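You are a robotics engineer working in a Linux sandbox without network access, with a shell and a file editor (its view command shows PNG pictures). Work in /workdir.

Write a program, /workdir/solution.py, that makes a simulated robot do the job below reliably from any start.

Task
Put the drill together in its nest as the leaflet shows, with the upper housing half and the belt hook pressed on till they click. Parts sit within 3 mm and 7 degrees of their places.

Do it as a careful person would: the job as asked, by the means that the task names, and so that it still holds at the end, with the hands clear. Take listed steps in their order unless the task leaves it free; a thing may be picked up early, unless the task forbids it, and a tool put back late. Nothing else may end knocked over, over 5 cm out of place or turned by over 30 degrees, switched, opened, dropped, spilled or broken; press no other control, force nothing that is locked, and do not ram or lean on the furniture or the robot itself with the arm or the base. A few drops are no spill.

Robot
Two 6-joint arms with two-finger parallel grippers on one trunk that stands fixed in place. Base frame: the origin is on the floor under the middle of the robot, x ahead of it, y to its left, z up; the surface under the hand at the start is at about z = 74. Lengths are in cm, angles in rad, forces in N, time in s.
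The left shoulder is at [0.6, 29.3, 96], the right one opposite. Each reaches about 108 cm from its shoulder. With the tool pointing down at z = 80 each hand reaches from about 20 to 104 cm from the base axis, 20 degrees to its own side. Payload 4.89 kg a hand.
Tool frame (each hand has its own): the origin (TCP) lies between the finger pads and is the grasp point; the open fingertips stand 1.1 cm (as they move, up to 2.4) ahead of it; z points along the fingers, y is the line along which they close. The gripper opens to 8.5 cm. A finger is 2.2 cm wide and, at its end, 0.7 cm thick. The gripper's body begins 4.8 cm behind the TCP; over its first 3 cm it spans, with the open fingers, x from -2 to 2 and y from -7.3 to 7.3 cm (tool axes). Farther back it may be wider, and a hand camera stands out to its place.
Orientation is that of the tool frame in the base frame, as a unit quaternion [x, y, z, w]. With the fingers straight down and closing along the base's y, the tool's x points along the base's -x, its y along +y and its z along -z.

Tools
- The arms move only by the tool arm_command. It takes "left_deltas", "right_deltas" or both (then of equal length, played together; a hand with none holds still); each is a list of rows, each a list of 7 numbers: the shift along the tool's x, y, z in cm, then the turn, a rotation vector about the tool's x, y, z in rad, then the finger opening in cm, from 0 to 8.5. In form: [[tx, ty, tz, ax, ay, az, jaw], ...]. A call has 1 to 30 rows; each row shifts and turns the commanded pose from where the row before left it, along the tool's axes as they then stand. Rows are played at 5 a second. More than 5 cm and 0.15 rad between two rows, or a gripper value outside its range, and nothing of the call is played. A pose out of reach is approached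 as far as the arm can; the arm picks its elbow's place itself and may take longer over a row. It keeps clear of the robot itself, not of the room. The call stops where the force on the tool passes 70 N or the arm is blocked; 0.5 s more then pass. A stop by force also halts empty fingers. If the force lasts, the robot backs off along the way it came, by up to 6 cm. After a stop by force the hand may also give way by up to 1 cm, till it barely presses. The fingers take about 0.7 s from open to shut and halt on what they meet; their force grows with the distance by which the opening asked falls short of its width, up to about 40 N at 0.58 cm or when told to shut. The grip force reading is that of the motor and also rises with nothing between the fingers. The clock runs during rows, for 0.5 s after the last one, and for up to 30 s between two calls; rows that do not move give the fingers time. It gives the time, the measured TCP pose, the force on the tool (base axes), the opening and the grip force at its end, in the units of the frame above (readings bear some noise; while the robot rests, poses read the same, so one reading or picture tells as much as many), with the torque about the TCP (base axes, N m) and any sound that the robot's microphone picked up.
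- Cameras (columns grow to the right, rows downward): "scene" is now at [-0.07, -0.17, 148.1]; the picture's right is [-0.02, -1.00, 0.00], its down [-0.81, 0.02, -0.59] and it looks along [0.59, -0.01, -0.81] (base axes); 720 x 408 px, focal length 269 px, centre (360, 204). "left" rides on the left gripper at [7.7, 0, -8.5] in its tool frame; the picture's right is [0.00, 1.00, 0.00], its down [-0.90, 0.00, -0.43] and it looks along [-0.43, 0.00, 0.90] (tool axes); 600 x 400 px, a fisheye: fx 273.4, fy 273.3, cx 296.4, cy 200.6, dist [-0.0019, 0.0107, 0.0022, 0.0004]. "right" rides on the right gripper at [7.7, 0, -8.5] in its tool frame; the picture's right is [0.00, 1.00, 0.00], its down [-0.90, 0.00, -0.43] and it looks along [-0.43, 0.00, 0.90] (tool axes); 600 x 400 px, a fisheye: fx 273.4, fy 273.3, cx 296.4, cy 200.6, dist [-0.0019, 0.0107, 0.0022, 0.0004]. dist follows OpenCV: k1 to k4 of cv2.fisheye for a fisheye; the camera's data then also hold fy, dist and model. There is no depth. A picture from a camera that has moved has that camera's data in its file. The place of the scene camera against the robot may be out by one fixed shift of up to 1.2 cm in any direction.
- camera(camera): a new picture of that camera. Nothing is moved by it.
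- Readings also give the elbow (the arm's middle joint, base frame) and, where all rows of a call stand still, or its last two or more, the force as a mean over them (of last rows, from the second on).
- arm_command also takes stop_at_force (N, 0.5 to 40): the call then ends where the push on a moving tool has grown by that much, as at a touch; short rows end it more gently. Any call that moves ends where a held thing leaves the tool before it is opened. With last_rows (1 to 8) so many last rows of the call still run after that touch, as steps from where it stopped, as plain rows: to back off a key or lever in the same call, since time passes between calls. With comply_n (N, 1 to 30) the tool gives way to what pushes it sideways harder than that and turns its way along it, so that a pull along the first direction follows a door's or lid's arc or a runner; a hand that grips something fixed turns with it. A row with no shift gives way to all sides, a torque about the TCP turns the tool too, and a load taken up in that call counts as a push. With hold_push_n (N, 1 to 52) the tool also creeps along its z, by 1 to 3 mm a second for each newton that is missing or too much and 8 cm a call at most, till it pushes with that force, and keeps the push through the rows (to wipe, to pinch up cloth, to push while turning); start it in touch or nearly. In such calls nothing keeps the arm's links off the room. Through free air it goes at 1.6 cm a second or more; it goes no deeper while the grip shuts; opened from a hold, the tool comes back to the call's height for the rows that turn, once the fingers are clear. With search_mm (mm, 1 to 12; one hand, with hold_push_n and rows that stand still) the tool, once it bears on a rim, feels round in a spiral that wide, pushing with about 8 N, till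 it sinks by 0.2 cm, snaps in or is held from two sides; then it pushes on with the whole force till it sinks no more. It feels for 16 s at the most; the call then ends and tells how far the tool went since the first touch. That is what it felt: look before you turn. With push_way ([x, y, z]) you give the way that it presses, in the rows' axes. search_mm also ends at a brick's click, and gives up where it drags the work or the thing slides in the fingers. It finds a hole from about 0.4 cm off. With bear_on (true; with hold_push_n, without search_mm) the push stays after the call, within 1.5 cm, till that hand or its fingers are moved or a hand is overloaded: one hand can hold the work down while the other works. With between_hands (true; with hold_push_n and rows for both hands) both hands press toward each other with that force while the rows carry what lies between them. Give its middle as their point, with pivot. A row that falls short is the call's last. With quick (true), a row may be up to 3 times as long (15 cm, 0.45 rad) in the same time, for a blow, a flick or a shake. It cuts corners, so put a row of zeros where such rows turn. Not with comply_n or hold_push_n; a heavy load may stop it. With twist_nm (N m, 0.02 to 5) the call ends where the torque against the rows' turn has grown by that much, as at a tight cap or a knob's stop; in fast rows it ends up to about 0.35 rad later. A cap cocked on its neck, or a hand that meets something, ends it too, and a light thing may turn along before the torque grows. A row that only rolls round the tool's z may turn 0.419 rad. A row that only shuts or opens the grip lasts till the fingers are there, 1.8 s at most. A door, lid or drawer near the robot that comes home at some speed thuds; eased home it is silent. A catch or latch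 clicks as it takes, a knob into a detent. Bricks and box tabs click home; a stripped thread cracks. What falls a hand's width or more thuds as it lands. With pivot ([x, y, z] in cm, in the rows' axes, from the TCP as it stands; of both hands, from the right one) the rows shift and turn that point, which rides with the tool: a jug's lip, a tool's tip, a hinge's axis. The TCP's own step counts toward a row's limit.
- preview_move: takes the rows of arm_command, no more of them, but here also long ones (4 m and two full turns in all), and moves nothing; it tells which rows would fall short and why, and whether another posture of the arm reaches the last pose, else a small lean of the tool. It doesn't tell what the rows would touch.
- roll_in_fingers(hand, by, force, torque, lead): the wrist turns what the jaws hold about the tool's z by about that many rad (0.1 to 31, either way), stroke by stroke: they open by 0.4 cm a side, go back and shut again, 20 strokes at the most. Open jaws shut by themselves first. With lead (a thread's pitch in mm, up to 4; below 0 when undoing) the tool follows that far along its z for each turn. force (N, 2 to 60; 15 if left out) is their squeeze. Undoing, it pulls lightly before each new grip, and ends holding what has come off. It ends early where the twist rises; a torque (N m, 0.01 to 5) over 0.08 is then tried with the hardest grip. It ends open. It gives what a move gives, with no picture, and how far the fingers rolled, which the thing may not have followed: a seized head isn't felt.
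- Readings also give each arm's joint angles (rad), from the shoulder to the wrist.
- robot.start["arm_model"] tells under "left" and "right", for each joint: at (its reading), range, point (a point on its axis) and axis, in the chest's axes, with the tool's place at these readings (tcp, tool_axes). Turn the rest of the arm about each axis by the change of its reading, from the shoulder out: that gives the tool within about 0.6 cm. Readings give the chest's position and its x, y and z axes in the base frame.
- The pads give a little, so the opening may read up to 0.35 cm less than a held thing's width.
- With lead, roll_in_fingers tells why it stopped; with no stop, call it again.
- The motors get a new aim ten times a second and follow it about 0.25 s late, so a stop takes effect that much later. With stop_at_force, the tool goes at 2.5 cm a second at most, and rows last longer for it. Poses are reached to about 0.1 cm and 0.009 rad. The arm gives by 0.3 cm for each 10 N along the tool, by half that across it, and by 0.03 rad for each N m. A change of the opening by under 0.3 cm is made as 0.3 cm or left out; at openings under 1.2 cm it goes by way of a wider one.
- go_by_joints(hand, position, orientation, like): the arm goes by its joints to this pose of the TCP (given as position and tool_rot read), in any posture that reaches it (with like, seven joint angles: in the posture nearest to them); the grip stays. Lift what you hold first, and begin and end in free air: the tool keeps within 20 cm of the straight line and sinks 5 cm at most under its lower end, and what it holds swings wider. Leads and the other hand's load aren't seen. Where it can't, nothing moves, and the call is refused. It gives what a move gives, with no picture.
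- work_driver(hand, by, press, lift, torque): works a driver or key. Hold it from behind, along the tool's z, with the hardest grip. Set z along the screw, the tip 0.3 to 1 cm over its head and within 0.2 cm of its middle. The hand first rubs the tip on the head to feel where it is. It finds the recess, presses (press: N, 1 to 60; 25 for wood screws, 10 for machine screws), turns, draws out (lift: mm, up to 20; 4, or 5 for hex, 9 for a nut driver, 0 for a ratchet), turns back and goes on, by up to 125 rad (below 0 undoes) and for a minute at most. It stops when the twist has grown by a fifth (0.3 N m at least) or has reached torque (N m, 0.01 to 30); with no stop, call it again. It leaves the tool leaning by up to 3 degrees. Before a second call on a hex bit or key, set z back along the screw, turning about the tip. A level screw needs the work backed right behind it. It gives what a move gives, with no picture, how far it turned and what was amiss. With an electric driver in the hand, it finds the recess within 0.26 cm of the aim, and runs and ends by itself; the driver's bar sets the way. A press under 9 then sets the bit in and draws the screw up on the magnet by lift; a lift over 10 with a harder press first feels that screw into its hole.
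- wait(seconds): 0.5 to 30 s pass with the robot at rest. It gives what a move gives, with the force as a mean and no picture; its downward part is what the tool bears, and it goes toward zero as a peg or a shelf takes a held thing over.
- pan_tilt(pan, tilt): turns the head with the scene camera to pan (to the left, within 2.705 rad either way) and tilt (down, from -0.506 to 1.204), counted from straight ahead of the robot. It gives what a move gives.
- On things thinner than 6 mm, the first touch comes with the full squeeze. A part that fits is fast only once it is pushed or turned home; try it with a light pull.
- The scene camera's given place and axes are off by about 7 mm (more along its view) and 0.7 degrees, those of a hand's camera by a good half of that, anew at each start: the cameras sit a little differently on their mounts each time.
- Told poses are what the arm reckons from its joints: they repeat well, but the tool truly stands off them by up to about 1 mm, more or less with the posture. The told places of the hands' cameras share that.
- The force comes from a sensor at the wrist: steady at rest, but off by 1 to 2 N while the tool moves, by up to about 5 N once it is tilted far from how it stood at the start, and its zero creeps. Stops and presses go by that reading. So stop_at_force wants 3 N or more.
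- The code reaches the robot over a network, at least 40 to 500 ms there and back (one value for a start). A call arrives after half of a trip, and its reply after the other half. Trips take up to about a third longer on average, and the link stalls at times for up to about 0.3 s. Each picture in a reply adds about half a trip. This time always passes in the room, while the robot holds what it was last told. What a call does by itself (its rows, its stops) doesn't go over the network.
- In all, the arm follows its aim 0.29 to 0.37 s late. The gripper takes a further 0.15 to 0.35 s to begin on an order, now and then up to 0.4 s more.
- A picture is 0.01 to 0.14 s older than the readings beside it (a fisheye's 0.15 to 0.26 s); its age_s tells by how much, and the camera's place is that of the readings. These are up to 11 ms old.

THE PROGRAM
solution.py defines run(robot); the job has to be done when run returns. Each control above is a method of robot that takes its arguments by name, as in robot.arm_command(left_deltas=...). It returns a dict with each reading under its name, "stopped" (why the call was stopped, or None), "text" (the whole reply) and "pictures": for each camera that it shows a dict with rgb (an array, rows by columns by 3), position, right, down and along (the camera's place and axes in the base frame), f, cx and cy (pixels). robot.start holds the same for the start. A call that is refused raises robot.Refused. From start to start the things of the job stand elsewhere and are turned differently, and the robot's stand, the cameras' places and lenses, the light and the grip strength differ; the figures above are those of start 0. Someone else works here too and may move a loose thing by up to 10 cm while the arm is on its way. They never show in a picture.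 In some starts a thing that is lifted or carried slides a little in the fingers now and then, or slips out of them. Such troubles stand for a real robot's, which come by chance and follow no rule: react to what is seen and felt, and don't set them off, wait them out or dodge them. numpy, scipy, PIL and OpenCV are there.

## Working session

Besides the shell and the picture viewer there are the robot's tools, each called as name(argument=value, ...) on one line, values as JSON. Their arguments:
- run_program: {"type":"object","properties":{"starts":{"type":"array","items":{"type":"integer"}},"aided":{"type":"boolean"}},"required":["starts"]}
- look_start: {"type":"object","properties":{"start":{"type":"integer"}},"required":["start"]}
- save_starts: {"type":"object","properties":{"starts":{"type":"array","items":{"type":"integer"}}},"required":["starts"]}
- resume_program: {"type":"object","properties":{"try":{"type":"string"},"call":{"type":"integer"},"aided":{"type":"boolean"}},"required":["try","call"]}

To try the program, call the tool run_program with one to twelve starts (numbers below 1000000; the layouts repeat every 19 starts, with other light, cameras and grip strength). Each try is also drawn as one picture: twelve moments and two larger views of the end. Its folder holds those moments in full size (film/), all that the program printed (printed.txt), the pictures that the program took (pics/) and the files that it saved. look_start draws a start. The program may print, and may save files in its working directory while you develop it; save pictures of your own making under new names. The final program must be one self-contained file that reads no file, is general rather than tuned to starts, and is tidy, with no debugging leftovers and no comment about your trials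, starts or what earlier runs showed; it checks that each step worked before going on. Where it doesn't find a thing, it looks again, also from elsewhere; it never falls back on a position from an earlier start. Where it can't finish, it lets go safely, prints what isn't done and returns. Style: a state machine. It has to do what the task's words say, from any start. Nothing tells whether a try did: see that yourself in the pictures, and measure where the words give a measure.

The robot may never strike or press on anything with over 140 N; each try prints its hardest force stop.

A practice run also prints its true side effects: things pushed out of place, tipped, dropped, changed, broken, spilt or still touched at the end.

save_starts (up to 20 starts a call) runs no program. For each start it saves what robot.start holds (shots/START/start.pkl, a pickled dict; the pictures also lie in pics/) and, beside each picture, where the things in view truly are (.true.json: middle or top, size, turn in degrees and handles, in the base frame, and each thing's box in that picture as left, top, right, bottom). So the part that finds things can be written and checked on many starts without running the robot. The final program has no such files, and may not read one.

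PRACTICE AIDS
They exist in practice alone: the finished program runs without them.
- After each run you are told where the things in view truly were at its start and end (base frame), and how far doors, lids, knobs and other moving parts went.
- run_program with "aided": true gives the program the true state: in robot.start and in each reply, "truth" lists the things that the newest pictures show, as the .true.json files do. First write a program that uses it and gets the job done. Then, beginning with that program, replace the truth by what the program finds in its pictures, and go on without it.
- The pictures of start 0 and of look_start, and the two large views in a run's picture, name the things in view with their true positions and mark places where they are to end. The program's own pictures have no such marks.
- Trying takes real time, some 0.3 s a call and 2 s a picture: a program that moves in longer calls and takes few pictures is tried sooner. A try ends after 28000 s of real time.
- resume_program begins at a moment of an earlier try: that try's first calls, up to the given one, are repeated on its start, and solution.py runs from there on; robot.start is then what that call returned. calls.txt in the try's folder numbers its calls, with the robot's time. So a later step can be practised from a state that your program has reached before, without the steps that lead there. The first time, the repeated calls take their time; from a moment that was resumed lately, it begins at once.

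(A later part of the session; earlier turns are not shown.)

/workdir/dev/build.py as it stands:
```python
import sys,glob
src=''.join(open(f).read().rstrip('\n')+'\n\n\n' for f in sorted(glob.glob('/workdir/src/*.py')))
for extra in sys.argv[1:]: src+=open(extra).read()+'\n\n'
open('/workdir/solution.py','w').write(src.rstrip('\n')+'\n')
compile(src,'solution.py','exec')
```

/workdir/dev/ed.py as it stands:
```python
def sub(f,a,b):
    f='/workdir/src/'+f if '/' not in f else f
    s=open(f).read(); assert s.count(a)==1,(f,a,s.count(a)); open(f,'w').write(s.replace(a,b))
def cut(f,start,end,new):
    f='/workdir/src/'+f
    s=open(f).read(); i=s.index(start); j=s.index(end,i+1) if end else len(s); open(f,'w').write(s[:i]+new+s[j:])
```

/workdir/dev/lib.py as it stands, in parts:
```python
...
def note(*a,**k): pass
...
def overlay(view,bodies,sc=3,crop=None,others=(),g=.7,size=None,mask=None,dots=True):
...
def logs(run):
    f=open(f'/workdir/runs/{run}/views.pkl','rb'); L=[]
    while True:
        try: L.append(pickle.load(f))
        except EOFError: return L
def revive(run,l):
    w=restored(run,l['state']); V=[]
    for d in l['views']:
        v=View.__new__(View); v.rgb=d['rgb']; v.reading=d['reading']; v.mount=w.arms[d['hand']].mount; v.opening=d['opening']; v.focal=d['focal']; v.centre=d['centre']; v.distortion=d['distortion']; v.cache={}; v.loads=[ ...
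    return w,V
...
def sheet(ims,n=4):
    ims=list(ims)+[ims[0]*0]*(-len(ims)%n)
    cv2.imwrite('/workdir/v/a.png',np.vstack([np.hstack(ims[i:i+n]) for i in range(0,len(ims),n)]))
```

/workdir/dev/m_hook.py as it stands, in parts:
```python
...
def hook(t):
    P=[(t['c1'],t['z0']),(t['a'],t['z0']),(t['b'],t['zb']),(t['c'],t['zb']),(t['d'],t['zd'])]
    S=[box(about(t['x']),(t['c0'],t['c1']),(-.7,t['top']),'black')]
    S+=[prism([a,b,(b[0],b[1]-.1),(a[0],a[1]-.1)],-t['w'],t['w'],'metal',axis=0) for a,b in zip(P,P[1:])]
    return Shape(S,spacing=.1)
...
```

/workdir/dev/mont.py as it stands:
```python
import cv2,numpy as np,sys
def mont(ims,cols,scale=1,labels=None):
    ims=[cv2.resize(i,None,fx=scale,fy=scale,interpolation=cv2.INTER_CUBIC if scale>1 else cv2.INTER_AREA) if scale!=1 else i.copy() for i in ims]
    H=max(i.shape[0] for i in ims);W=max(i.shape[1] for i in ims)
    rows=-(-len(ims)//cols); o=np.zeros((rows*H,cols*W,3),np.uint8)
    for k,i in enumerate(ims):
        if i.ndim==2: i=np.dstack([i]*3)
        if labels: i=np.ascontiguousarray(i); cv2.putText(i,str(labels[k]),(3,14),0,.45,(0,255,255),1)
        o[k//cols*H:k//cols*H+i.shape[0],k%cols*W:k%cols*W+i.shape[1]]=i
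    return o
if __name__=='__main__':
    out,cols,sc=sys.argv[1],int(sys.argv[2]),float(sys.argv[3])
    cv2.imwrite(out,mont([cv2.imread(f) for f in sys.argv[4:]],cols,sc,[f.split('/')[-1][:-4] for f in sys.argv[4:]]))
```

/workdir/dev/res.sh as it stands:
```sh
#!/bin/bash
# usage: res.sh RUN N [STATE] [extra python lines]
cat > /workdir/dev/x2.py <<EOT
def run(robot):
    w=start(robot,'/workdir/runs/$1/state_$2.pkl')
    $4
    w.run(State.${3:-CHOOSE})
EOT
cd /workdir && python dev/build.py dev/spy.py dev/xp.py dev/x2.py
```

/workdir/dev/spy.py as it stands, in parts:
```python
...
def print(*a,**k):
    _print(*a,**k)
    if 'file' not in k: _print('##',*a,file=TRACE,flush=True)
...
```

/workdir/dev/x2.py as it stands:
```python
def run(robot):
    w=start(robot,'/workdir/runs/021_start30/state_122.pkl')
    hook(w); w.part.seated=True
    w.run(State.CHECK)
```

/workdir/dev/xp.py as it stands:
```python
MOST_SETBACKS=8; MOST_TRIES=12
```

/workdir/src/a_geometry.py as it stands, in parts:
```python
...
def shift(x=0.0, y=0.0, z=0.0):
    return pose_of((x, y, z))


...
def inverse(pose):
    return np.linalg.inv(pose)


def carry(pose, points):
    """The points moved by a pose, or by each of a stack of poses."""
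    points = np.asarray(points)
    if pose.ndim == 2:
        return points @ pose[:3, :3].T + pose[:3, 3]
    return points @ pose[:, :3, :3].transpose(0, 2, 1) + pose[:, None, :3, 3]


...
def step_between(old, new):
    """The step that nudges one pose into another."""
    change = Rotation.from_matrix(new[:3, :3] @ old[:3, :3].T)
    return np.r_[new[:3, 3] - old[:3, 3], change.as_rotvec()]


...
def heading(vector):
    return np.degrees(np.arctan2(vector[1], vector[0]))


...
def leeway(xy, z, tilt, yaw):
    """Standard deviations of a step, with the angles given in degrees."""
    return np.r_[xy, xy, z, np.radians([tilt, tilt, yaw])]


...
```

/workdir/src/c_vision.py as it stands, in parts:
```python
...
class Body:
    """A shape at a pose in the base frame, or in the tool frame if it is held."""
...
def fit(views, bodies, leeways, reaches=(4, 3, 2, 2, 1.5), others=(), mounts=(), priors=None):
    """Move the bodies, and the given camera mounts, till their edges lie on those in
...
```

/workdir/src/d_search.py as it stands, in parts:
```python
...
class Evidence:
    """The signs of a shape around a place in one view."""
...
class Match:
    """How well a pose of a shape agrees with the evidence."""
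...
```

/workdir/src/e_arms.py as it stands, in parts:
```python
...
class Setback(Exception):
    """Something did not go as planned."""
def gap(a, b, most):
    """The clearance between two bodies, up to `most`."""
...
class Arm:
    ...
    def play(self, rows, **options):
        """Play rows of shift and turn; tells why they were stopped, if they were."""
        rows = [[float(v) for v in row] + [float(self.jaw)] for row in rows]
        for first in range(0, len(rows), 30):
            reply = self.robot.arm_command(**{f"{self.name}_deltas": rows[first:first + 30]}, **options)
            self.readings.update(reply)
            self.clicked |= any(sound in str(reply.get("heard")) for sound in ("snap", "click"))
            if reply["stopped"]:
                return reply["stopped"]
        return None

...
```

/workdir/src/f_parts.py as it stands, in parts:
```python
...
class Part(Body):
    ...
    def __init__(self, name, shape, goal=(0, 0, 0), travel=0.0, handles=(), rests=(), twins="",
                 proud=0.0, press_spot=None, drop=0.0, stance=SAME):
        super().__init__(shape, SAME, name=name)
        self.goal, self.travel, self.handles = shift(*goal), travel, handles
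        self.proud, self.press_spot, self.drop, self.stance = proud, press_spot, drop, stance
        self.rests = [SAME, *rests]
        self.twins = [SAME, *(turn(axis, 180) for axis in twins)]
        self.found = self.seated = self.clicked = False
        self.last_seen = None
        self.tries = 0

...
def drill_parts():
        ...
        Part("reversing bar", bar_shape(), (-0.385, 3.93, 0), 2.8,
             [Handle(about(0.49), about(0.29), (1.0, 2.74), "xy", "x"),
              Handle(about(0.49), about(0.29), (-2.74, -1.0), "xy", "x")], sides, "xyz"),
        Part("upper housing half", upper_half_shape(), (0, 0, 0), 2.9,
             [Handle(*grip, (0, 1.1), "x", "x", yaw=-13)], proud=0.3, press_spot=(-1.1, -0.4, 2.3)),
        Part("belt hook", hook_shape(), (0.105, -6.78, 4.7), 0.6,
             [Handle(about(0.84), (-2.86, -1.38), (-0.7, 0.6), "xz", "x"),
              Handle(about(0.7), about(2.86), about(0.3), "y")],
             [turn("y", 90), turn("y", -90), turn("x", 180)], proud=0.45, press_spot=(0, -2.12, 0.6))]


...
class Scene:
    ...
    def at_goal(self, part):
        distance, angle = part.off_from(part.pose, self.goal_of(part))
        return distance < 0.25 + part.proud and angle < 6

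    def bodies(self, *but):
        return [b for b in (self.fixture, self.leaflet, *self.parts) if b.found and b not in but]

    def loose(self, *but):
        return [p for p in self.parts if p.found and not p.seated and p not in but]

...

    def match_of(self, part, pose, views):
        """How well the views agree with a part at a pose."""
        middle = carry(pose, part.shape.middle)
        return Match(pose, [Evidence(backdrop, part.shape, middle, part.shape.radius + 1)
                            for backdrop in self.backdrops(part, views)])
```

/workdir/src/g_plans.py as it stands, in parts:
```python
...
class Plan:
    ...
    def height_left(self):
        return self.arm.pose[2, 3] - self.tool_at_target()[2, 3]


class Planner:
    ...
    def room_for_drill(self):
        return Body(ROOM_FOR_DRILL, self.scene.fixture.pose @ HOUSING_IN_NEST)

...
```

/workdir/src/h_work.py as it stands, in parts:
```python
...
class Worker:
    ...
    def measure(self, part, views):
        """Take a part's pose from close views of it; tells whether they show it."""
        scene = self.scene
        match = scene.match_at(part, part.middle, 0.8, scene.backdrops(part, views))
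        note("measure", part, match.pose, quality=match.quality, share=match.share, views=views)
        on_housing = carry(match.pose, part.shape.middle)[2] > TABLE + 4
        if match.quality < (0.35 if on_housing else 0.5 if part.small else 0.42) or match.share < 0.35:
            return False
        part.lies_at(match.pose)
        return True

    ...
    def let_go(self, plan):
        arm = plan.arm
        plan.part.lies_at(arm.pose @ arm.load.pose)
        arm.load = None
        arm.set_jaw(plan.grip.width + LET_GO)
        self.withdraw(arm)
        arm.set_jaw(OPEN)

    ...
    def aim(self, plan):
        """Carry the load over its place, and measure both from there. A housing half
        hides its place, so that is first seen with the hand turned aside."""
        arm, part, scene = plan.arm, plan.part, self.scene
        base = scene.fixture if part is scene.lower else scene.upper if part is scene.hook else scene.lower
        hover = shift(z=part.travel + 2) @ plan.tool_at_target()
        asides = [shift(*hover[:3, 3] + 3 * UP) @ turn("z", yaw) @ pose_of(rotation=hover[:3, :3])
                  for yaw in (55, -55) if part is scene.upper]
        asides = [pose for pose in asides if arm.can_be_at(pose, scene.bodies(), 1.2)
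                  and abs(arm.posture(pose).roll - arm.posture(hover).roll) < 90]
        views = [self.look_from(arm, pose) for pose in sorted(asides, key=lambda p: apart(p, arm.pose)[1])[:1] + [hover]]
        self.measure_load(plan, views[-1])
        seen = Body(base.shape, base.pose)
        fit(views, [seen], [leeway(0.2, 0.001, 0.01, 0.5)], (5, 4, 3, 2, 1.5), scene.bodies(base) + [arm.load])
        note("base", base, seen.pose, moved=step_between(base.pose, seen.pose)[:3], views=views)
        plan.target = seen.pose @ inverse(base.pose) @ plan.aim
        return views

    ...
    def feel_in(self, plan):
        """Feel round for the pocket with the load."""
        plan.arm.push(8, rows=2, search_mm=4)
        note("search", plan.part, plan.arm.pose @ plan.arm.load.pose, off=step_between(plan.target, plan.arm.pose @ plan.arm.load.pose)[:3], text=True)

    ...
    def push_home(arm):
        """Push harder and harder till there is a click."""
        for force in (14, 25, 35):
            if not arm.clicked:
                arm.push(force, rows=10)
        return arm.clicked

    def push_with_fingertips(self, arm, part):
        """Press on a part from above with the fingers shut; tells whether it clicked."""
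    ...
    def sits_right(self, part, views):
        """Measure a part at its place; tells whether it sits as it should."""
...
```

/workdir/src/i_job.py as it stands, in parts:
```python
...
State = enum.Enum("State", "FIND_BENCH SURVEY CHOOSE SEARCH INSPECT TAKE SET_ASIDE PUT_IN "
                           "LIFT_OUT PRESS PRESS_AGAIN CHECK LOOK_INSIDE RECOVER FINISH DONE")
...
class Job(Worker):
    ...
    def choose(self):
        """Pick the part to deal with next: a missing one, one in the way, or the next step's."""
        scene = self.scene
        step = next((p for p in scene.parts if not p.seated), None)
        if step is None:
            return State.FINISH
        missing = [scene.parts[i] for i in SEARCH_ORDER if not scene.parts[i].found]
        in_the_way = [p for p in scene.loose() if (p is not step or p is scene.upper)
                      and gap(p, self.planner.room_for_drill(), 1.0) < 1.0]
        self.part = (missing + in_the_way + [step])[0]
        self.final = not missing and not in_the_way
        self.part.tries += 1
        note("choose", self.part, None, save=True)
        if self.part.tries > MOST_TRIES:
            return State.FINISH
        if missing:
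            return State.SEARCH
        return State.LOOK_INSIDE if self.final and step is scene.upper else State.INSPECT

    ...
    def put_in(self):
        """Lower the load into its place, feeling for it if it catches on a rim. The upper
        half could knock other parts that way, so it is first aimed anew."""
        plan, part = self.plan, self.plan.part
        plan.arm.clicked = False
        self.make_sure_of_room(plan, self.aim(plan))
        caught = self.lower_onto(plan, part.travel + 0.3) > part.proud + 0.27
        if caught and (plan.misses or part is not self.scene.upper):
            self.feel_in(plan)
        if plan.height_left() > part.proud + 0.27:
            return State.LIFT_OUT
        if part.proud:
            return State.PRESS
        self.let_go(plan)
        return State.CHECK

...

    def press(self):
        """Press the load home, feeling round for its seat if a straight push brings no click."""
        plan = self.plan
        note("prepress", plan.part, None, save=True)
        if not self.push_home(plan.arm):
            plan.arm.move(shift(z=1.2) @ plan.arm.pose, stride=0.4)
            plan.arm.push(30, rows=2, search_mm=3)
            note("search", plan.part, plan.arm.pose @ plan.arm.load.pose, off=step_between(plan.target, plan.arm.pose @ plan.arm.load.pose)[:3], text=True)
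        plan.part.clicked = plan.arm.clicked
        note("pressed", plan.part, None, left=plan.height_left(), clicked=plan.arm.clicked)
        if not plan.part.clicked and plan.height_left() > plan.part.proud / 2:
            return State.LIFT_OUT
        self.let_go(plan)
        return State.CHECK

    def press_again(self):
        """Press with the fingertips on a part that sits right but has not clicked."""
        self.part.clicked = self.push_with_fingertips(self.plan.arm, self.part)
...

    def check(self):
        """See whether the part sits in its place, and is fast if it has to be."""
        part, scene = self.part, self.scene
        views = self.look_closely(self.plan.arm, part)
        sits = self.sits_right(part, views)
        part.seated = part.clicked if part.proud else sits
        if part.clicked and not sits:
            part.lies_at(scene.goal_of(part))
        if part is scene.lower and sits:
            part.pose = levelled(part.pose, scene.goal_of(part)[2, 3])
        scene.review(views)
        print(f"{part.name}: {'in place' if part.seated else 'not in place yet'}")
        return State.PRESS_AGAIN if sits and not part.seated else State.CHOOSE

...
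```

```bash
cd /workdir && export OMP_NUM_THREADS=1 OPENBLAS_NUM_THREADS=1; python - <<'E'
import sys; sys.path.insert(0,'dev')
from ed import *
sub('e_arms.py','''        self.clicked = False

''','''        self.clicked = self.popped = False

''')
sub('e_arms.py','''            self.clicked |= any(sound in str(reply.get("heard")) for sound in ("snap", "click"))
''','''            heard = str(reply.get("heard"))
            self.clicked |= "snap" in heard or "click" in heard
            self.popped |= "pop" in heard
''')
sub('f_parts.py','proud=0.45,','proud=0.18,')
cut('i_job.py','    def press(self):','    def check(self):','''    def press(self):
        """Press the load home. Without a click it is put in once more, and then left to the fingertips."""
        plan = self.plan
        note("prepress", plan.part, None, save=True)
        plan.part.clicked = self.push_home(plan.arm)
        note("pressed", plan.part, None, left=plan.height_left(), clicked=plan.arm.clicked)
        if not plan.part.clicked and (not plan.misses or plan.height_left() > 0.2):
            return State.LIFT_OUT
        self.let_go(plan)
        return State.CHECK

    def press_again(self):
        """Press with the fingertips on a part that sits right but may not be fast."""
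        self.part.clicked |= self.push_with_fingertips(self.plan.arm, self.part)
        return State.CHECK if self.part.clicked else State.CHOOSE

''')
sub('i_job.py','''        scene = self.scene
        step = next(''','''        scene = self.scene
        for arm in self.arms:
            if arm.popped:
                print("A catch has sprung open.")
                arm.popped = scene.upper.seated = scene.hook.seated = False
        step = next(''')
sub('i_job.py','''        in_the_way = [p for p in scene.loose() if (p is not step or p is scene.upper)
                      and gap(p, self.planner.room_for_drill(), 1.0) < 1.0]
''','''        if step.clicked and scene.at_goal(step) and not missing:
            self.part = step
            return State.PRESS_AGAIN
        in_the_way = [p for p in reversed(scene.loose()) if (p is not step or p is scene.upper)
                      and gap(p, self.planner.room_for_drill(), 1.0) < 1.0]
''')
sub('h_work.py','''        seen = Body(base.shape, base.pose)
        fit(views, [seen], [leeway(0.2, 0.001, 0.01, 0.5)], (5, 4, 3, 2, 1.5), scene.bodies(base) + [arm.load])
        note("base", base, seen.pose, moved=step_between(base.pose, seen.pose)[:3], views=views)
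        plan.target = seen.pose @ inverse(base.pose) @ plan.aim
''','''        seen = scene.refit(base, views)
        note("base", base, seen, moved=step_between(base.pose, seen)[:3], views=views)
        plan.target = seen @ inverse(base.pose) @ plan.aim
''')
sub('f_parts.py','''    def match_of(self, part, pose, views):''','''    def refit(self, part, views):
        """The pose in which the views show a part that can hardly have moved."""
        backdrops = self.backdrops(part, views)
        evidence = [Evidence(backdrop, part.shape, part.middle, part.shape.radius + 1) for backdrop in backdrops]
        poses = []
        for x, y in ((0, 0), (0.15, 0), (-0.15, 0), (0, 0.15), (0, -0.15)):
            seen = Body(part.shape, shift(x, y) @ part.pose)
            fit(views, [seen], [leeway(0.2, 0.001, 0.01, 0.5)], (5, 4, 3, 2, 1.5),
                self.bodies(part) + views[-1].loads, priors=[part.pose])
            poses.append(seen.pose)
        return max(poses, key=lambda pose: Match(pose, evidence).merit)

    def match_of(self, part, pose, views):''')
E
cat > dev/t35.py <<'E'
from lib import *
import time
for run in sorted(glob.glob('/workdir/runs/02[5-9]*')):
    run=run.split('/')[-1]
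    L=logs(run); s=[l for l in L if l['tag']=='seat' and 'upper' in l['name']]
    for l in L:
        if l['tag']!='base': continue
        w,V=revive(run,l); sc=w.scene; p=[q for q in [sc.fixture]+sc.parts if q.name==l['name']][0]
        for v in V: v.loads=[w.plan.arm.load]
        if p is sc.upper:
            w1,V1=revive(run,s[-1]); w1.sits_right(w1.scene.upper,V1); p.pose=w1.scene.upper.pose
        t=time.time(); a=sc.refit(p,V); t=time.time()-t; p0=p.pose
        o=[]
        for d in ((.2,0),(-.2,0),(0,.2),(0,-.2)):
            p.pose=shift(*d)@p0; o.append(np.linalg.norm(carry(sc.refit(p,V),w.plan.part.goal[:3,3])-carry(a,w.plan.part.goal[:3,3])))
        d=carry(a,w.plan.part.goal[:3,3])-carry(l['pose'],w.plan.part.goal[:3,3])
        if max(o)>.06 or abs(d).max()>.04 or p is sc.upper: print(run,l['n'],w.plan.part.name,d,np.array(o),'%.1fs'%t)
E
cd dev; time python t35.py
```

```text
025_start20 213 terminal block [0. 0. 0.] [0.01 0.08 0.01 0.  ] 0.3s
025_start31 223 terminal block [0.02 0.   0.  ] [0.   0.09 0.05 0.01] 0.3s
025_start31 438 belt hook [ 0.12 -0.   -0.03] [0. 0. 0. 0.] 0.2s
026_start23 364 belt hook [-0.    0.   -0.01] [0. 0. 0. 0.] 0.2s
026_start32 250 terminal block [0.08 0.01 0.  ] [0.08 0.09 0.08 0.08] 0.3s
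026_start32 485 belt hook [ 0.02 -0.06  0.16] [0. 0. 0. 0.] 0.2s
026_start34 456 belt hook [ 0.05 -0.03  0.08] [0. 0. 0. 0.] 0.2s
027_start24 202 lamp module [0.07 0.   0.  ] [0.07 0.08 0.07 0.07] 0.2s
027_start24 321 belt hook [-0.35 -0.01  0.04] [0.   0.   0.01 0.  ] 0.2s
027_start25 254 lamp module [-0. -0.  0.] [0.17 0.   0.   0.  ] 0.2s
027_start25 378 belt hook [0.02 0.01 0.14] [0. 0. 0. 0.] 0.2s
027_start26 164 speed trigger [-0.01 -0.3   0.  ] [0.  0.  0.3 0. ] 0.2s
027_start26 250 terminal block [0.01 0.01 0.  ] [0.02 0.02 0.02 0.26] 0.3s
027_start26 277 lamp module [-0.  0.  0.] [0.   0.   0.31 0.  ] 0.3s
027_start26 401 belt hook [ 0.08 -0.04  0.03] [0. 0. 0. 0.] 0.2s
027_start28 228 gear selector [0. 0. 0.] [0.   0.18 0.   0.28] 0.2s
027_start28 317 upper housing half [ 0. -0. -0.] [0.   0.   0.06 0.01] 0.5s
027_start28 348 belt hook [0.06 0.02 0.04] [0.   0.   0.01 0.01] 0.2s
real	2m37.687s
user	2m35.926s
sys	0m1.031s
```

```bash
cd /workdir && export OMP_NUM_THREADS=1 OPENBLAS_NUM_THREADS=1; python - <<'E'
import sys; sys.path.insert(0,'dev')
from ed import *
sub('f_parts.py','''        backdrops = self.backdrops(part, views)
        evidence = [Evidence(backdrop, part.shape, part.middle, part.shape.radius + 1) for backdrop in backdrops]
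        poses = []
        for x, y in ((0, 0), (0.15, 0), (-0.15, 0), (0, 0.15), (0, -0.15)):
''','''        evidence = [Evidence(backdrop, part.shape, part.middle, part.shape.radius + 1)
                    for backdrop in self.backdrops(part, views)]
        poses = []
        for x, y in itertools.product((0, 0.22, -0.22), repeat=2):
''')
E
cat > dev/t35.py <<'E'
from lib import *
for run in sorted(glob.glob('/workdir/runs/02[3-9]*'))[int(sys.argv[1])::2]:
    run=run.split('/')[-1]
    L=logs(run); ih=None
    for l in L:
        if l['tag']=='in hand': ih=l
        if l['tag']!='base' or 'upper' in l['name']: continue
        w,V=revive(run,l); sc=w.scene; p=[q for q in [sc.fixture]+sc.parts if q.name==l['name']][0]
        for v in V: v.loads=[w.plan.arm.load]
        a=sc.refit(p,V); g=w.plan.part.goal[:3,3]
        d=carry(a,g)-carry(l['pose'],g); q=w.plan.part
        e=carry(ih['pose'],q.shape.middle)-ih['truth'][q.name]['centre']
        eb=carry(a,p.shape.middle)-l['truth'][p.name]['centre'] if p.name in l['truth'] else e*np.nan
        if abs(d).max()>.04 or abs(eb-e)[:2].max()>.16: print(run,l['n'],q.name,'new-old',d[:2],'inhand',e[:2],'base',eb[:2])
E
cd dev; nproc; (python t35.py 0 & python t35.py 1; wait)
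```

```text
1
023_start36 67 drive unit new-old [-0.  0.] inhand [0.05 0.15] base [-0.12  0.07]
023_start36 95 speed trigger new-old [0. 0.] inhand [0.04 0.06] base [-0.13  0.13]
023_start36 151 terminal block new-old [-0.17  0.2 ] inhand [-0.01 -0.22] base [-0.14  0.31]
023_start36 157 terminal block new-old [-0.14 -0.  ] inhand [ 0.02 -0.25] base [-0.08  0.26]
023_start36 189 terminal block new-old [-0.13 -0.01] inhand [0.04 0.16] base [-0.04  0.26]
025_start20 108 drive unit new-old [-0. -0.] inhand [0.01 0.2 ] base [-0.1  0. ]
025_start20 243 lamp module new-old [-0.01 -0.  ] inhand [ 0.01 -0.07] base [-0.23 -0.06]
026_start23 132 drive unit new-old [-0.  0.] inhand [-0.03  0.21] base [-0.06 -0.05]
026_start34 146 drive unit new-old [-0. -0.] inhand [0.   0.24] base [-0.14  0.07]
026_start34 392 reversing bar new-old [ 0. -0.] inhand [0.07 0.03] base [-0.1   0.08]
027_start25 138 drive unit new-old [-0.  0.] inhand [0.04 0.21] base [-0.06 -0.03]
027_start25 254 lamp module new-old [-0.  0.] inhand [ 0.07 -0.02] base [-0.09  0.01]
027_start28 85 drive unit new-old [ 0.02 -0.  ] inhand [0.04 0.09] base [ 0.03 -0.15]
027_start28 255 reversing bar new-old [0. 0.] inhand [ 0.13 -0.12] base [-0.04 -0.1 ]
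023_start21 87 drive unit new-old [ 0. -0.] inhand [0.11 0.21] base [-0.01  0.04]
023_start21 195 terminal block new-old [0. 0.] inhand [ 0.09 -0.02] base [-0.08 -0.07]
023_start21 245 lamp module new-old [-0.  0.] inhand [ 0.16 -0.02] base [-0.08 -0.06]
024_start55 69 drive unit new-old [0. 0.] inhand [0.03 0.24] base [ 0.06 -0.06]
024_start55 94 speed trigger new-old [ 0.14 -0.02] inhand [-0.02 -0.1 ] base [0.09 0.02]
024_start55 305 upper housing half new-old [0. 0.] inhand [0.15 0.05] base [-0.05 -0.02]
025_start31 88 drive unit new-old [0.04 0.01] inhand [-0.09  0.15] base [-0.11 -0.09]
025_start31 399 upper housing half new-old [-0. -0.] inhand [ 0.29 -0.1 ] base [-0.1  -0.04]
026_start32 250 terminal block new-old [0. 0.] inhand [-0.02 -0.08] base [-0.23 -0.06]
026_start32 279 lamp module new-old [0.06 0.  ] inhand [-0.03 -0.04] base [-0.18 -0.11]
027_start24 88 drive unit new-old [ 0.01 -0.  ] inhand [0.03 0.25] base [0.03 0.03]
027_start24 202 lamp module new-old [-0. -0.] inhand [-0.02  0.04] base [-0.19  0.06]
027_start26 164 speed trigger new-old [-0.01 -0.3 ] inhand [ 0.05 -0.25] base [-0.   -0.25]
027_start26 197 motor controller new-old [0. 0.] inhand [ 0.16 -0.04] base [-0.01  0.01]
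027_start26 375 upper housing half new-old [0. 0.] inhand [ 0.17 -0.09] base [-0.01  0.04]
```

```bash
cd /workdir/dev && export OMP_NUM_THREADS=1 OPENBLAS_NUM_THREADS=1; cat > t36.py <<'E'
from lib import *
ims=[]
for run,n in [('024_start55',94),('023_start36',151),('023_start36',189),('027_start26',164),('027_start24',321),('026_start32',279),('027_start28',228)]:
    l=[l for l in logs(run) if l['tag']=='base' and l['n']==n][0]
    w,V=revive(run,l); sc=w.scene; p=[q for q in [sc.fixture]+sc.parts if q.name==l['name']][0]
    for v in V: v.loads=[w.plan.arm.load]
    ev=[Evidence(b,p.shape,p.middle,p.shape.radius+1) for b in sc.backdrops(p,V)]; R={}
    for x,y in itertools.product((0,.22,-.22),repeat=2):
        seen=Body(p.shape,shift(x,y)@p.pose)
        fit(V,[seen],[leeway(0.2,0.001,0.01,0.5)],(5,4,3,2,1.5),sc.bodies(p)+V[-1].loads,priors=[p.pose])
        m=Match(seen.pose,ev); g=w.plan.part.goal[:3,3]; R.setdefault(tuple((carry(seen.pose,g)-carry(p.pose,g))[:2].round(2).tolist())+(round(heading(seen.pose[:3,0]),1),),(round(m.merit,1),round(m.quality,3),seen.pose))
    print(run,n,{k:tuple(map(float,v[:2])) for k,v in R.items()})
    if n in(94,151):
        for pose in (l['pose'],max(R.values(),key=lambda r:r[0])[2]): ims.append(overlay(V[-1],[Body(p.shape,pose)],crop=(carry(pose,g),8),size=800,others=sc.bodies(p)+V[-1].loads))
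sheet(ims,2)
E
python t36.py
```

```text
024_start55 94 {(-0.07, 0.02, np.float64(-90.1)): (54.2, 0.618), (-0.06, 0.02, np.float64(-90.1)): (54.2, 0.619), (-0.06, -0.27, np.float64(-90.0)): (42.2, 0.498), (0.07, -0.0, np.float64(-90.3)): (55.7, 0.618), (0.13, 0.18, np.float64(-89.5)): (44.6, 0.515), (0.12, 0.02, np.float64(-89.7)): (51.6, 0.578), (-0.09, 0.04, np.float64(-89.9)): (52.9, 0.609), (-0.08, 0.03, np.float64(-90.0)): (53.3, 0.609), (-0.15, -0.17, np.float64(-90.5)): (39.1, 0.464)}
023_start36 151 {(0.06, -0.03, np.float64(-90.0)): (23.5, 0.406), (0.06, 0.16, np.float64(-89.9)): (31.0, 0.512), (0.06, -0.09, np.float64(-90.3)): (20.9, 0.379), (0.06, 0.08, np.float64(-89.6)): (28.1, 0.47), (-0.1, -0.01, np.float64(-90.5)): (21.8, 0.384), (-0.11, 0.17, np.float64(-90.0)): (32.6, 0.52), (-0.11, -0.1, np.float64(-90.3)): (17.4, 0.336)}
023_start36 189 {(-0.07, 0.01, np.float64(-89.9)): (28.1, 0.473), (-0.07, 0.02, np.float64(-90.0)): (28.3, 0.474), (-0.07, -0.23, np.float64(-90.1)): (14.4, 0.307), (0.08, -0.01, np.float64(-90.0)): (22.1, 0.401), (0.02, 0.11, np.float64(-90.6)): (23.7, 0.421), (0.09, -0.06, np.float64(-89.8)): (21.9, 0.395), (-0.21, -0.0, np.float64(-89.9)): (29.8, 0.481), (-0.21, -0.19, np.float64(-90.4)): (15.3, 0.312)}
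027_start26 164 {(-0.02, 0.07, np.float64(-90.0)): (54.7, 0.576), (-0.02, -0.23, np.float64(-90.1)): (73.2, 0.761), (0.1, 0.02, np.float64(-90.3)): (49.5, 0.523), (0.0, 0.06, np.float64(-90.0)): (54.9, 0.579)}
027_start24 321 {(-0.12, 0.01, np.float64(-90.5)): (29.4, 0.711), (0.3, 0.02, np.float64(-90.3)): (22.6, 0.517), (0.3, 0.01, np.float64(-90.4)): (22.5, 0.517)}
026_start32 279 {(-0.08, -0.06, np.float64(-90.0)): (16.4, 0.402), (-0.07, 0.26, np.float64(-90.1)): (4.4, 0.215), (-0.02, -0.05, np.float64(-90.1)): (17.0, 0.408), (0.19, 0.15, np.float64(-90.1)): (10.0, 0.286), (0.17, -0.08, np.float64(-90.2)): (16.1, 0.374), (-0.1, 0.03, np.float64(-90.3)): (11.8, 0.329)}
027_start28 228 {(0.14, 0.11, np.float64(-89.9)): (15.6, 0.557), (0.16, -0.17, np.float64(-89.7)): (11.1, 0.435), (0.16, -0.17, np.float64(-89.8)): (11.0, 0.434), (-0.14, -0.06, np.float64(-89.9)): (2.5, 0.242), (-0.15, 0.15, np.float64(-90.0)): (5.5, 0.319), (-0.14, -0.07, np.float64(-89.9)): (2.5, 0.243)}
```

View /workdir/v/a.png

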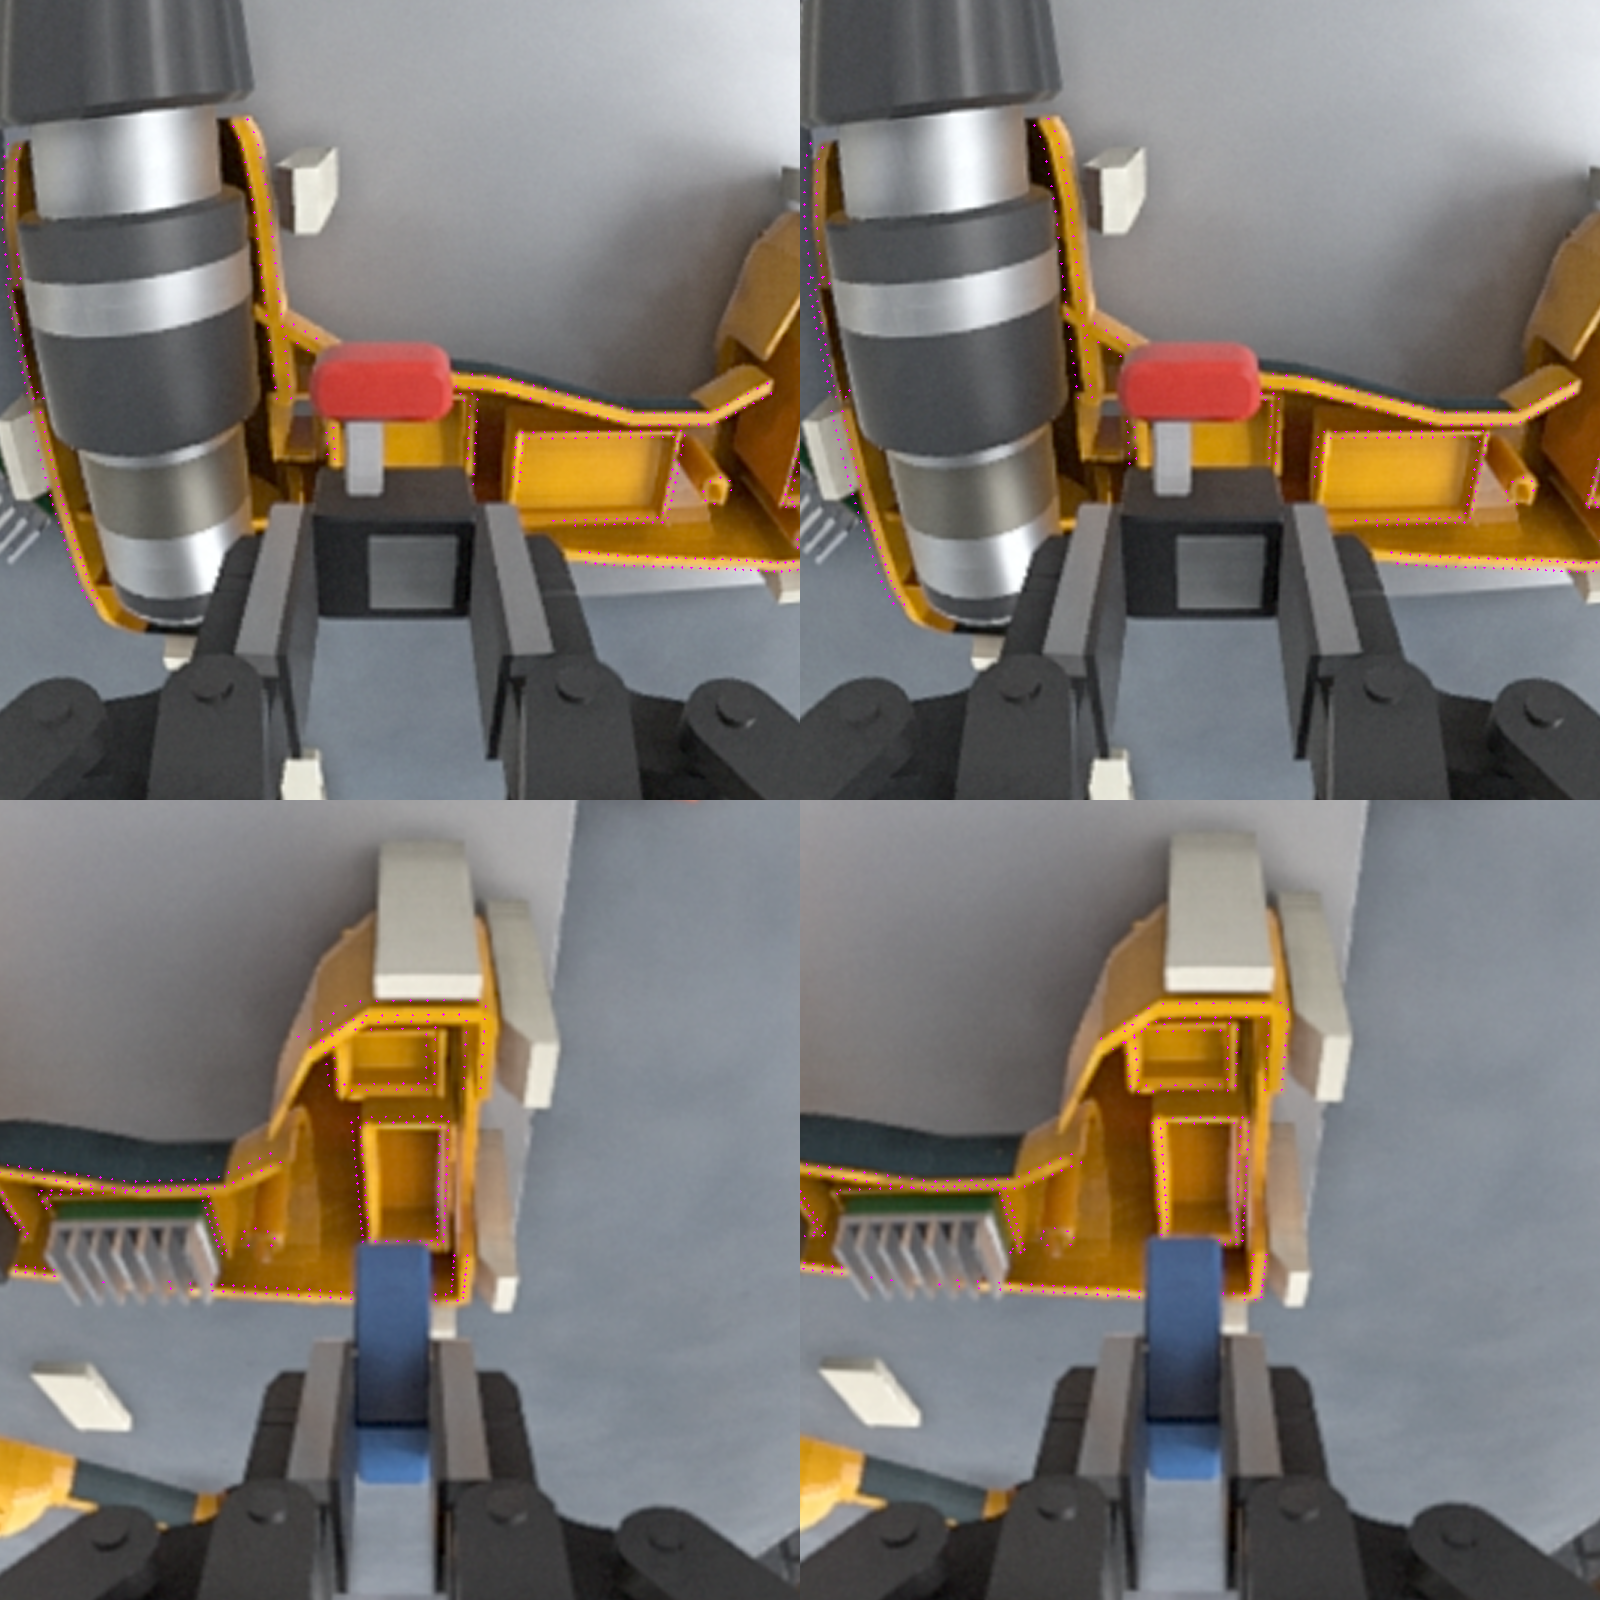

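```bash
cd /workdir; dev/res.sh 027_start24 326 CHECK "w.plan.arm.popped=True; w.let_go(w.plan)"; tail -5 solution.py
```

```text
def run(robot):
    w=start(robot,'/workdir/runs/027_start24/state_326.pkl')
    w.plan.arm.popped=True; w.let_go(w.plan)
    w.run(State.CHECK)
```

resume_program(try="027_start24", call=331, aided=true)

```text
start 24: the program ran to its end; ended at 904 s after 58 calls; force stops 0; side effects: none; picture: runs/028_start24/film.png
truly, at the start (base frame, cm): lower housing half middle [63.8, 18.8, 76.2], turned -177.0 degrees; drive unit middle [87.0, -27.8, 77.6], turned -90.0 degrees; speed trigger middle [60.0, -37.8, 74.9], turned -16.0 degrees; motor controller middle [87.7, -4.9, 75.7], turned -127.0 degrees; terminal block middle [47.9, -18.0, 75.4], turned -30.0 degrees; lamp module middle [82.6, -43.6, 74.9], turned 34.0 degrees; gear selector middle [76.2, -11.9, 75.7], turned 131.0 degrees; reversing bar middle [71.5, -38.5, 77.4], turned -90.0 degrees; upper housing half middle [85.9, 43.2, 76.3], turned 13.0 degrees; belt hook middle [64.3, 4.0, 74.7], turned -61.0 degrees
truly, at the end (base frame, cm): lower housing half middle [80.0, 3.8, 77.1], turned -90.0 degrees; drive unit middle [86.8, -1.5, 78.8], turned -90.0 degrees; terminal block middle [71.2, 4.4, 78.8], turned -90.0 degrees; lamp module middle [71.5, 1.0, 78.8], turned 90.0 degrees; upper housing half middle [79.9, 3.8, 81.1], turned -90.0 degrees; belt hook middle [73.2, 3.9, 83.5], turned -88.0 degrees
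belt hook: not in place yet
belt hook: in place
A catch has sprung open.
upper housing half: in place
belt hook: in place
The drill is put together.
```

```bash
cd /workdir && python - <<'E'
import sys; sys.path.insert(0,'dev')
from ed import *
sub('i_job.py','''            self.feel_in(plan)
''','''            self.feel_in(plan)
        if plan.arm.popped and not plan.arm.clicked:
            raise Setback("the housing has to be closed again first")
''')
E
python dev/build.py dev/spy.py dev/xp.py
```

```text
(no output)
```

run_program(starts=[39,40,41,27,29], aided=true)

```text
start 39: the program ran to its end; ended at 911 s after 430 calls; force stops 0; side effects: none; picture: runs/029_start39/film.png
truly, at the start (base frame, cm): lower housing half middle [79.4, 28.0, 76.3], turned -90.0 degrees; drive unit middle [70.6, -3.4, 77.3], turned -176.0 degrees; speed trigger middle [84.8, -5.5, 75.7], turned 128.0 degrees; motor controller middle [69.0, -11.6, 75.5], turned -51.0 degrees; terminal block middle [81.2, -18.3, 74.6], turned 69.0 degrees; gear selector middle [77.1, -20.6, 75.1], turned -6.0 degrees; reversing bar middle [71.5, -33.5, 77.4], turned -90.0 degrees; upper housing half middle [83.8, 47.6, 76.3], turned -119.0 degrees; belt hook middle [58.6, 16.8, 74.7], turned 10.0 degrees
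truly, at the end (base frame, cm): lower housing half middle [79.9, 8.8, 77.1], turned -90.0 degrees; drive unit middle [86.8, 3.7, 78.7], turned -90.0 degrees; speed trigger middle [81.7, 8.5, 78.8], turned -90.0 degrees; terminal block middle [71.2, 9.5, 78.8], turned 89.0 degrees; reversing bar middle [83.9, 9.2, 78.8], turned -90.0 degrees; upper housing half middle [79.8, 8.8, 81.1], turned -90.0 degrees; belt hook middle [73.2, 8.9, 83.5], turned -89.0 degrees
lower housing half: in place
drive unit: in place
speed trigger: in place
motor controller: in place
terminal block: in place
lamp module: in place
gear selector: in place
reversing bar: in place
upper housing half: in place
belt hook: in place
The drill is put together.

start 40: the program ran to its end; ended at 850 s after 389 calls; force stops 0; side effects: none; picture: runs/029_start40/film.png
truly, at the start (base frame, cm): lower housing half middle [59.4, 28.0, 76.3], turned -90.0 degrees; drive unit middle [53.2, 1.1, 77.3], turned 6.0 degrees; speed trigger middle [41.2, -9.7, 74.9], turned 0.0 degrees; motor controller middle [47.3, -30.5, 75.2], turned -109.0 degrees; terminal block middle [61.3, -16.7, 74.6], turned -71.0 degrees; lamp module middle [64.9, -34.7, 74.5], turned -94.0 degrees; gear selector middle [81.2, -23.4, 74.9], turned 10.0 degrees; reversing bar middle [51.5, -33.5, 77.4], turned -90.0 degrees; upper housing half middle [65.1, 54.3, 76.3], turned 141.0 degrees; belt hook middle [47.9, 47.6, 74.7], turned 113.0 degrees; leaflet middle [82.4, 5.4, 87.3], turned -87.0 degrees
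truly, at the end (base frame, cm): lower housing half middle [59.9, 8.8, 77.1], turned -90.0 degrees; drive unit middle [66.8, 3.5, 78.7], turned -90.0 degrees; speed trigger middle [61.6, 8.4, 78.8], turned -90.0 degrees; terminal block middle [51.2, 9.4, 78.8], turned 90.0 degrees; reversing bar middle [63.9, 9.2, 78.8], turned -90.0 degrees; upper housing half middle [59.8, 8.8, 81.1], turned -90.0 degrees; belt hook middle [53.2, 8.8, 83.5], turned -90.0 degrees
lower housing half: in place
drive unit: in place
speed trigger: in place
motor controller: in place
terminal block: in place
lamp module: in place
gear selector: in place
reversing bar: in place
upper housing half: in place
belt hook: in place
The drill is put together.

start 41: the program ran to its end; ended at 1028 s after 459 calls; force stops 0; side effects: none; picture: runs/029_start41/film.png
truly, at the start (base frame, cm): lower housing half middle [74.4, 28.0, 76.3], turned -90.0 degrees; drive unit middle [71.3, -6.3, 77.3], turned 88.0 degrees; speed trigger middle [55.1, -0.4, 74.9], turned -175.0 degrees; motor controller middle [53.7, -14.5, 74.9], turned -100.0 degrees; terminal block middle [86.9, -8.6, 75.4], turned -138.0 degrees; lamp module middle [85.4, -18.5, 75.5], turned 64.0 degrees; gear selector middle [64.3, -12.0, 75.5], turned -174.0 degrees; reversing bar middle [66.5, -33.5, 77.4], turned -90.0 degrees; upper housing half middle [71.2, 52.8, 76.3], turned -75.0 degrees; belt hook middle [88.6, 13.3, 74.7], turned -20.0 degrees
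truly, at the end (base frame, cm): lower housing half middle [75.0, 8.8, 77.1], turned -90.0 degrees; drive unit middle [81.8, 3.6, 78.7], turned -90.0 degrees; speed trigger middle [76.6, 8.4, 78.8], turned -90.0 degrees; terminal block middle [66.2, 9.4, 78.8], turned -90.0 degrees; reversing bar middle [79.0, 9.2, 78.8], turned -90.0 degrees; upper housing half middle [74.9, 8.8, 81.1], turned -90.0 degrees; belt hook middle [68.2, 8.9, 83.5], turned -89.0 degrees
lower housing half: in place
drive unit: in place
TAKE: the fingers did not close on the speed trigger
PUT_IN: the left arm did not arrive: stopped in row 7 (left hand): the held thing left the tool; the commanded pose is now the measured one
speed trigger: in place
motor controller: in place
terminal block: in place
lamp module: in place
gear selector: in place
reversing bar: in place
TAKE: the upper housing half did not come up
upper housing half: in place
belt hook: in place
The drill is put together.

start 27: the program ran to its end; ended at 970 s after 414 calls; force stops 0; side effects: none; picture: runs/029_start27/film.png
truly, at the start (base frame, cm): lower housing half middle [74.4, 28.0, 76.3], turned -90.0 degrees; drive unit middle [91.2, -22.8, 76.5], turned 0.0 degrees; speed trigger middle [52.0, -3.3, 74.9], turned 59.0 degrees; motor controller middle [57.5, -1.6, 74.9], turned -13.0 degrees; terminal block middle [88.4, -11.3, 75.4], turned -103.0 degrees; lamp module middle [95.3, -17.8, 74.9], turned 136.0 degrees; gear selector middle [68.4, -16.6, 75.5], turned -176.0 degrees; reversing bar middle [66.5, -33.5, 77.4], turned -90.0 degrees; upper housing half middle [63.0, 52.3, 76.3], turned -151.0 degrees; belt hook middle [59.2, 6.8, 74.7], turned 59.0 degrees
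truly, at the end (base frame, cm): lower housing half middle [75.0, 8.8, 77.1], turned -90.0 degrees; drive unit middle [81.9, 3.6, 78.8], turned -91.0 degrees; speed trigger middle [76.6, 8.4, 78.8], turned -90.0 degrees; terminal block middle [66.3, 9.4, 78.8], turned -91.0 degrees; gear selector middle [84.9, 7.0, 78.8], turned -89.0 degrees; reversing bar middle [78.9, 9.2, 78.8], turned -90.0 degrees; upper housing half middle [74.9, 8.8, 81.1], turned -90.0 degrees; belt hook middle [68.2, 8.8, 83.5], turned -90.0 degrees
lower housing half: in place
drive unit: in place
TAKE: the speed trigger did not come up
speed trigger: in place
TAKE: the fingers did not close on the motor controller
motor controller: in place
terminal block: in place
lamp module: in place
gear selector: in place
reversing bar: in place
upper housing half: in place
belt hook: in place
The drill is put together.

start 29: the program ran to its end; ended at 954 s after 385 calls; force stops 0; side effects: none; picture: runs/029_start29/film.png
truly, at the start (base frame, cm): lower housing half middle [79.2, 16.6, 76.4], turned 130.0 degrees; drive unit middle [58.6, -7.2, 76.6], turned -15.0 degrees; speed trigger middle [82.8, -23.2, 75.5], turned 12.0 degrees; motor controller middle [76.6, -5.5, 75.7], turned -80.0 degrees; terminal block middle [46.1, -36.1, 75.4], turned -94.0 degrees; lamp module middle [90.3, -1.7, 74.9], turned 114.0 degrees; gear selector middle [91.0, -24.6, 74.9], turned 96.0 degrees; reversing bar middle [66.5, -38.5, 77.4], turned -90.0 degrees; upper housing half middle [59.9, 39.8, 76.3], turned -63.0 degrees; belt hook middle [76.2, 35.6, 74.7], turned 131.0 degrees
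truly, at the end (base frame, cm): lower housing half middle [75.0, 3.7, 77.1], turned -90.0 degrees; drive unit middle [81.8, -1.6, 78.8], turned -90.0 degrees; speed trigger middle [76.7, 3.3, 78.8], turned -90.0 degrees; terminal block middle [66.3, 4.4, 78.8], turned 90.0 degrees; reversing bar middle [78.9, 4.1, 78.8], turned -93.0 degrees; upper housing half middle [74.9, 3.7, 81.1], turned -90.0 degrees; belt hook middle [68.2, 3.8, 83.5], turned -90.0 degrees
lower housing half: in place
drive unit: in place
speed trigger: in place
motor controller: in place
terminal block: in place
TAKE: the right arm has no free way
lamp module: in place
gear selector: in place
reversing bar: in place
upper housing half: in place
belt hook: in place
The drill is put together.
```

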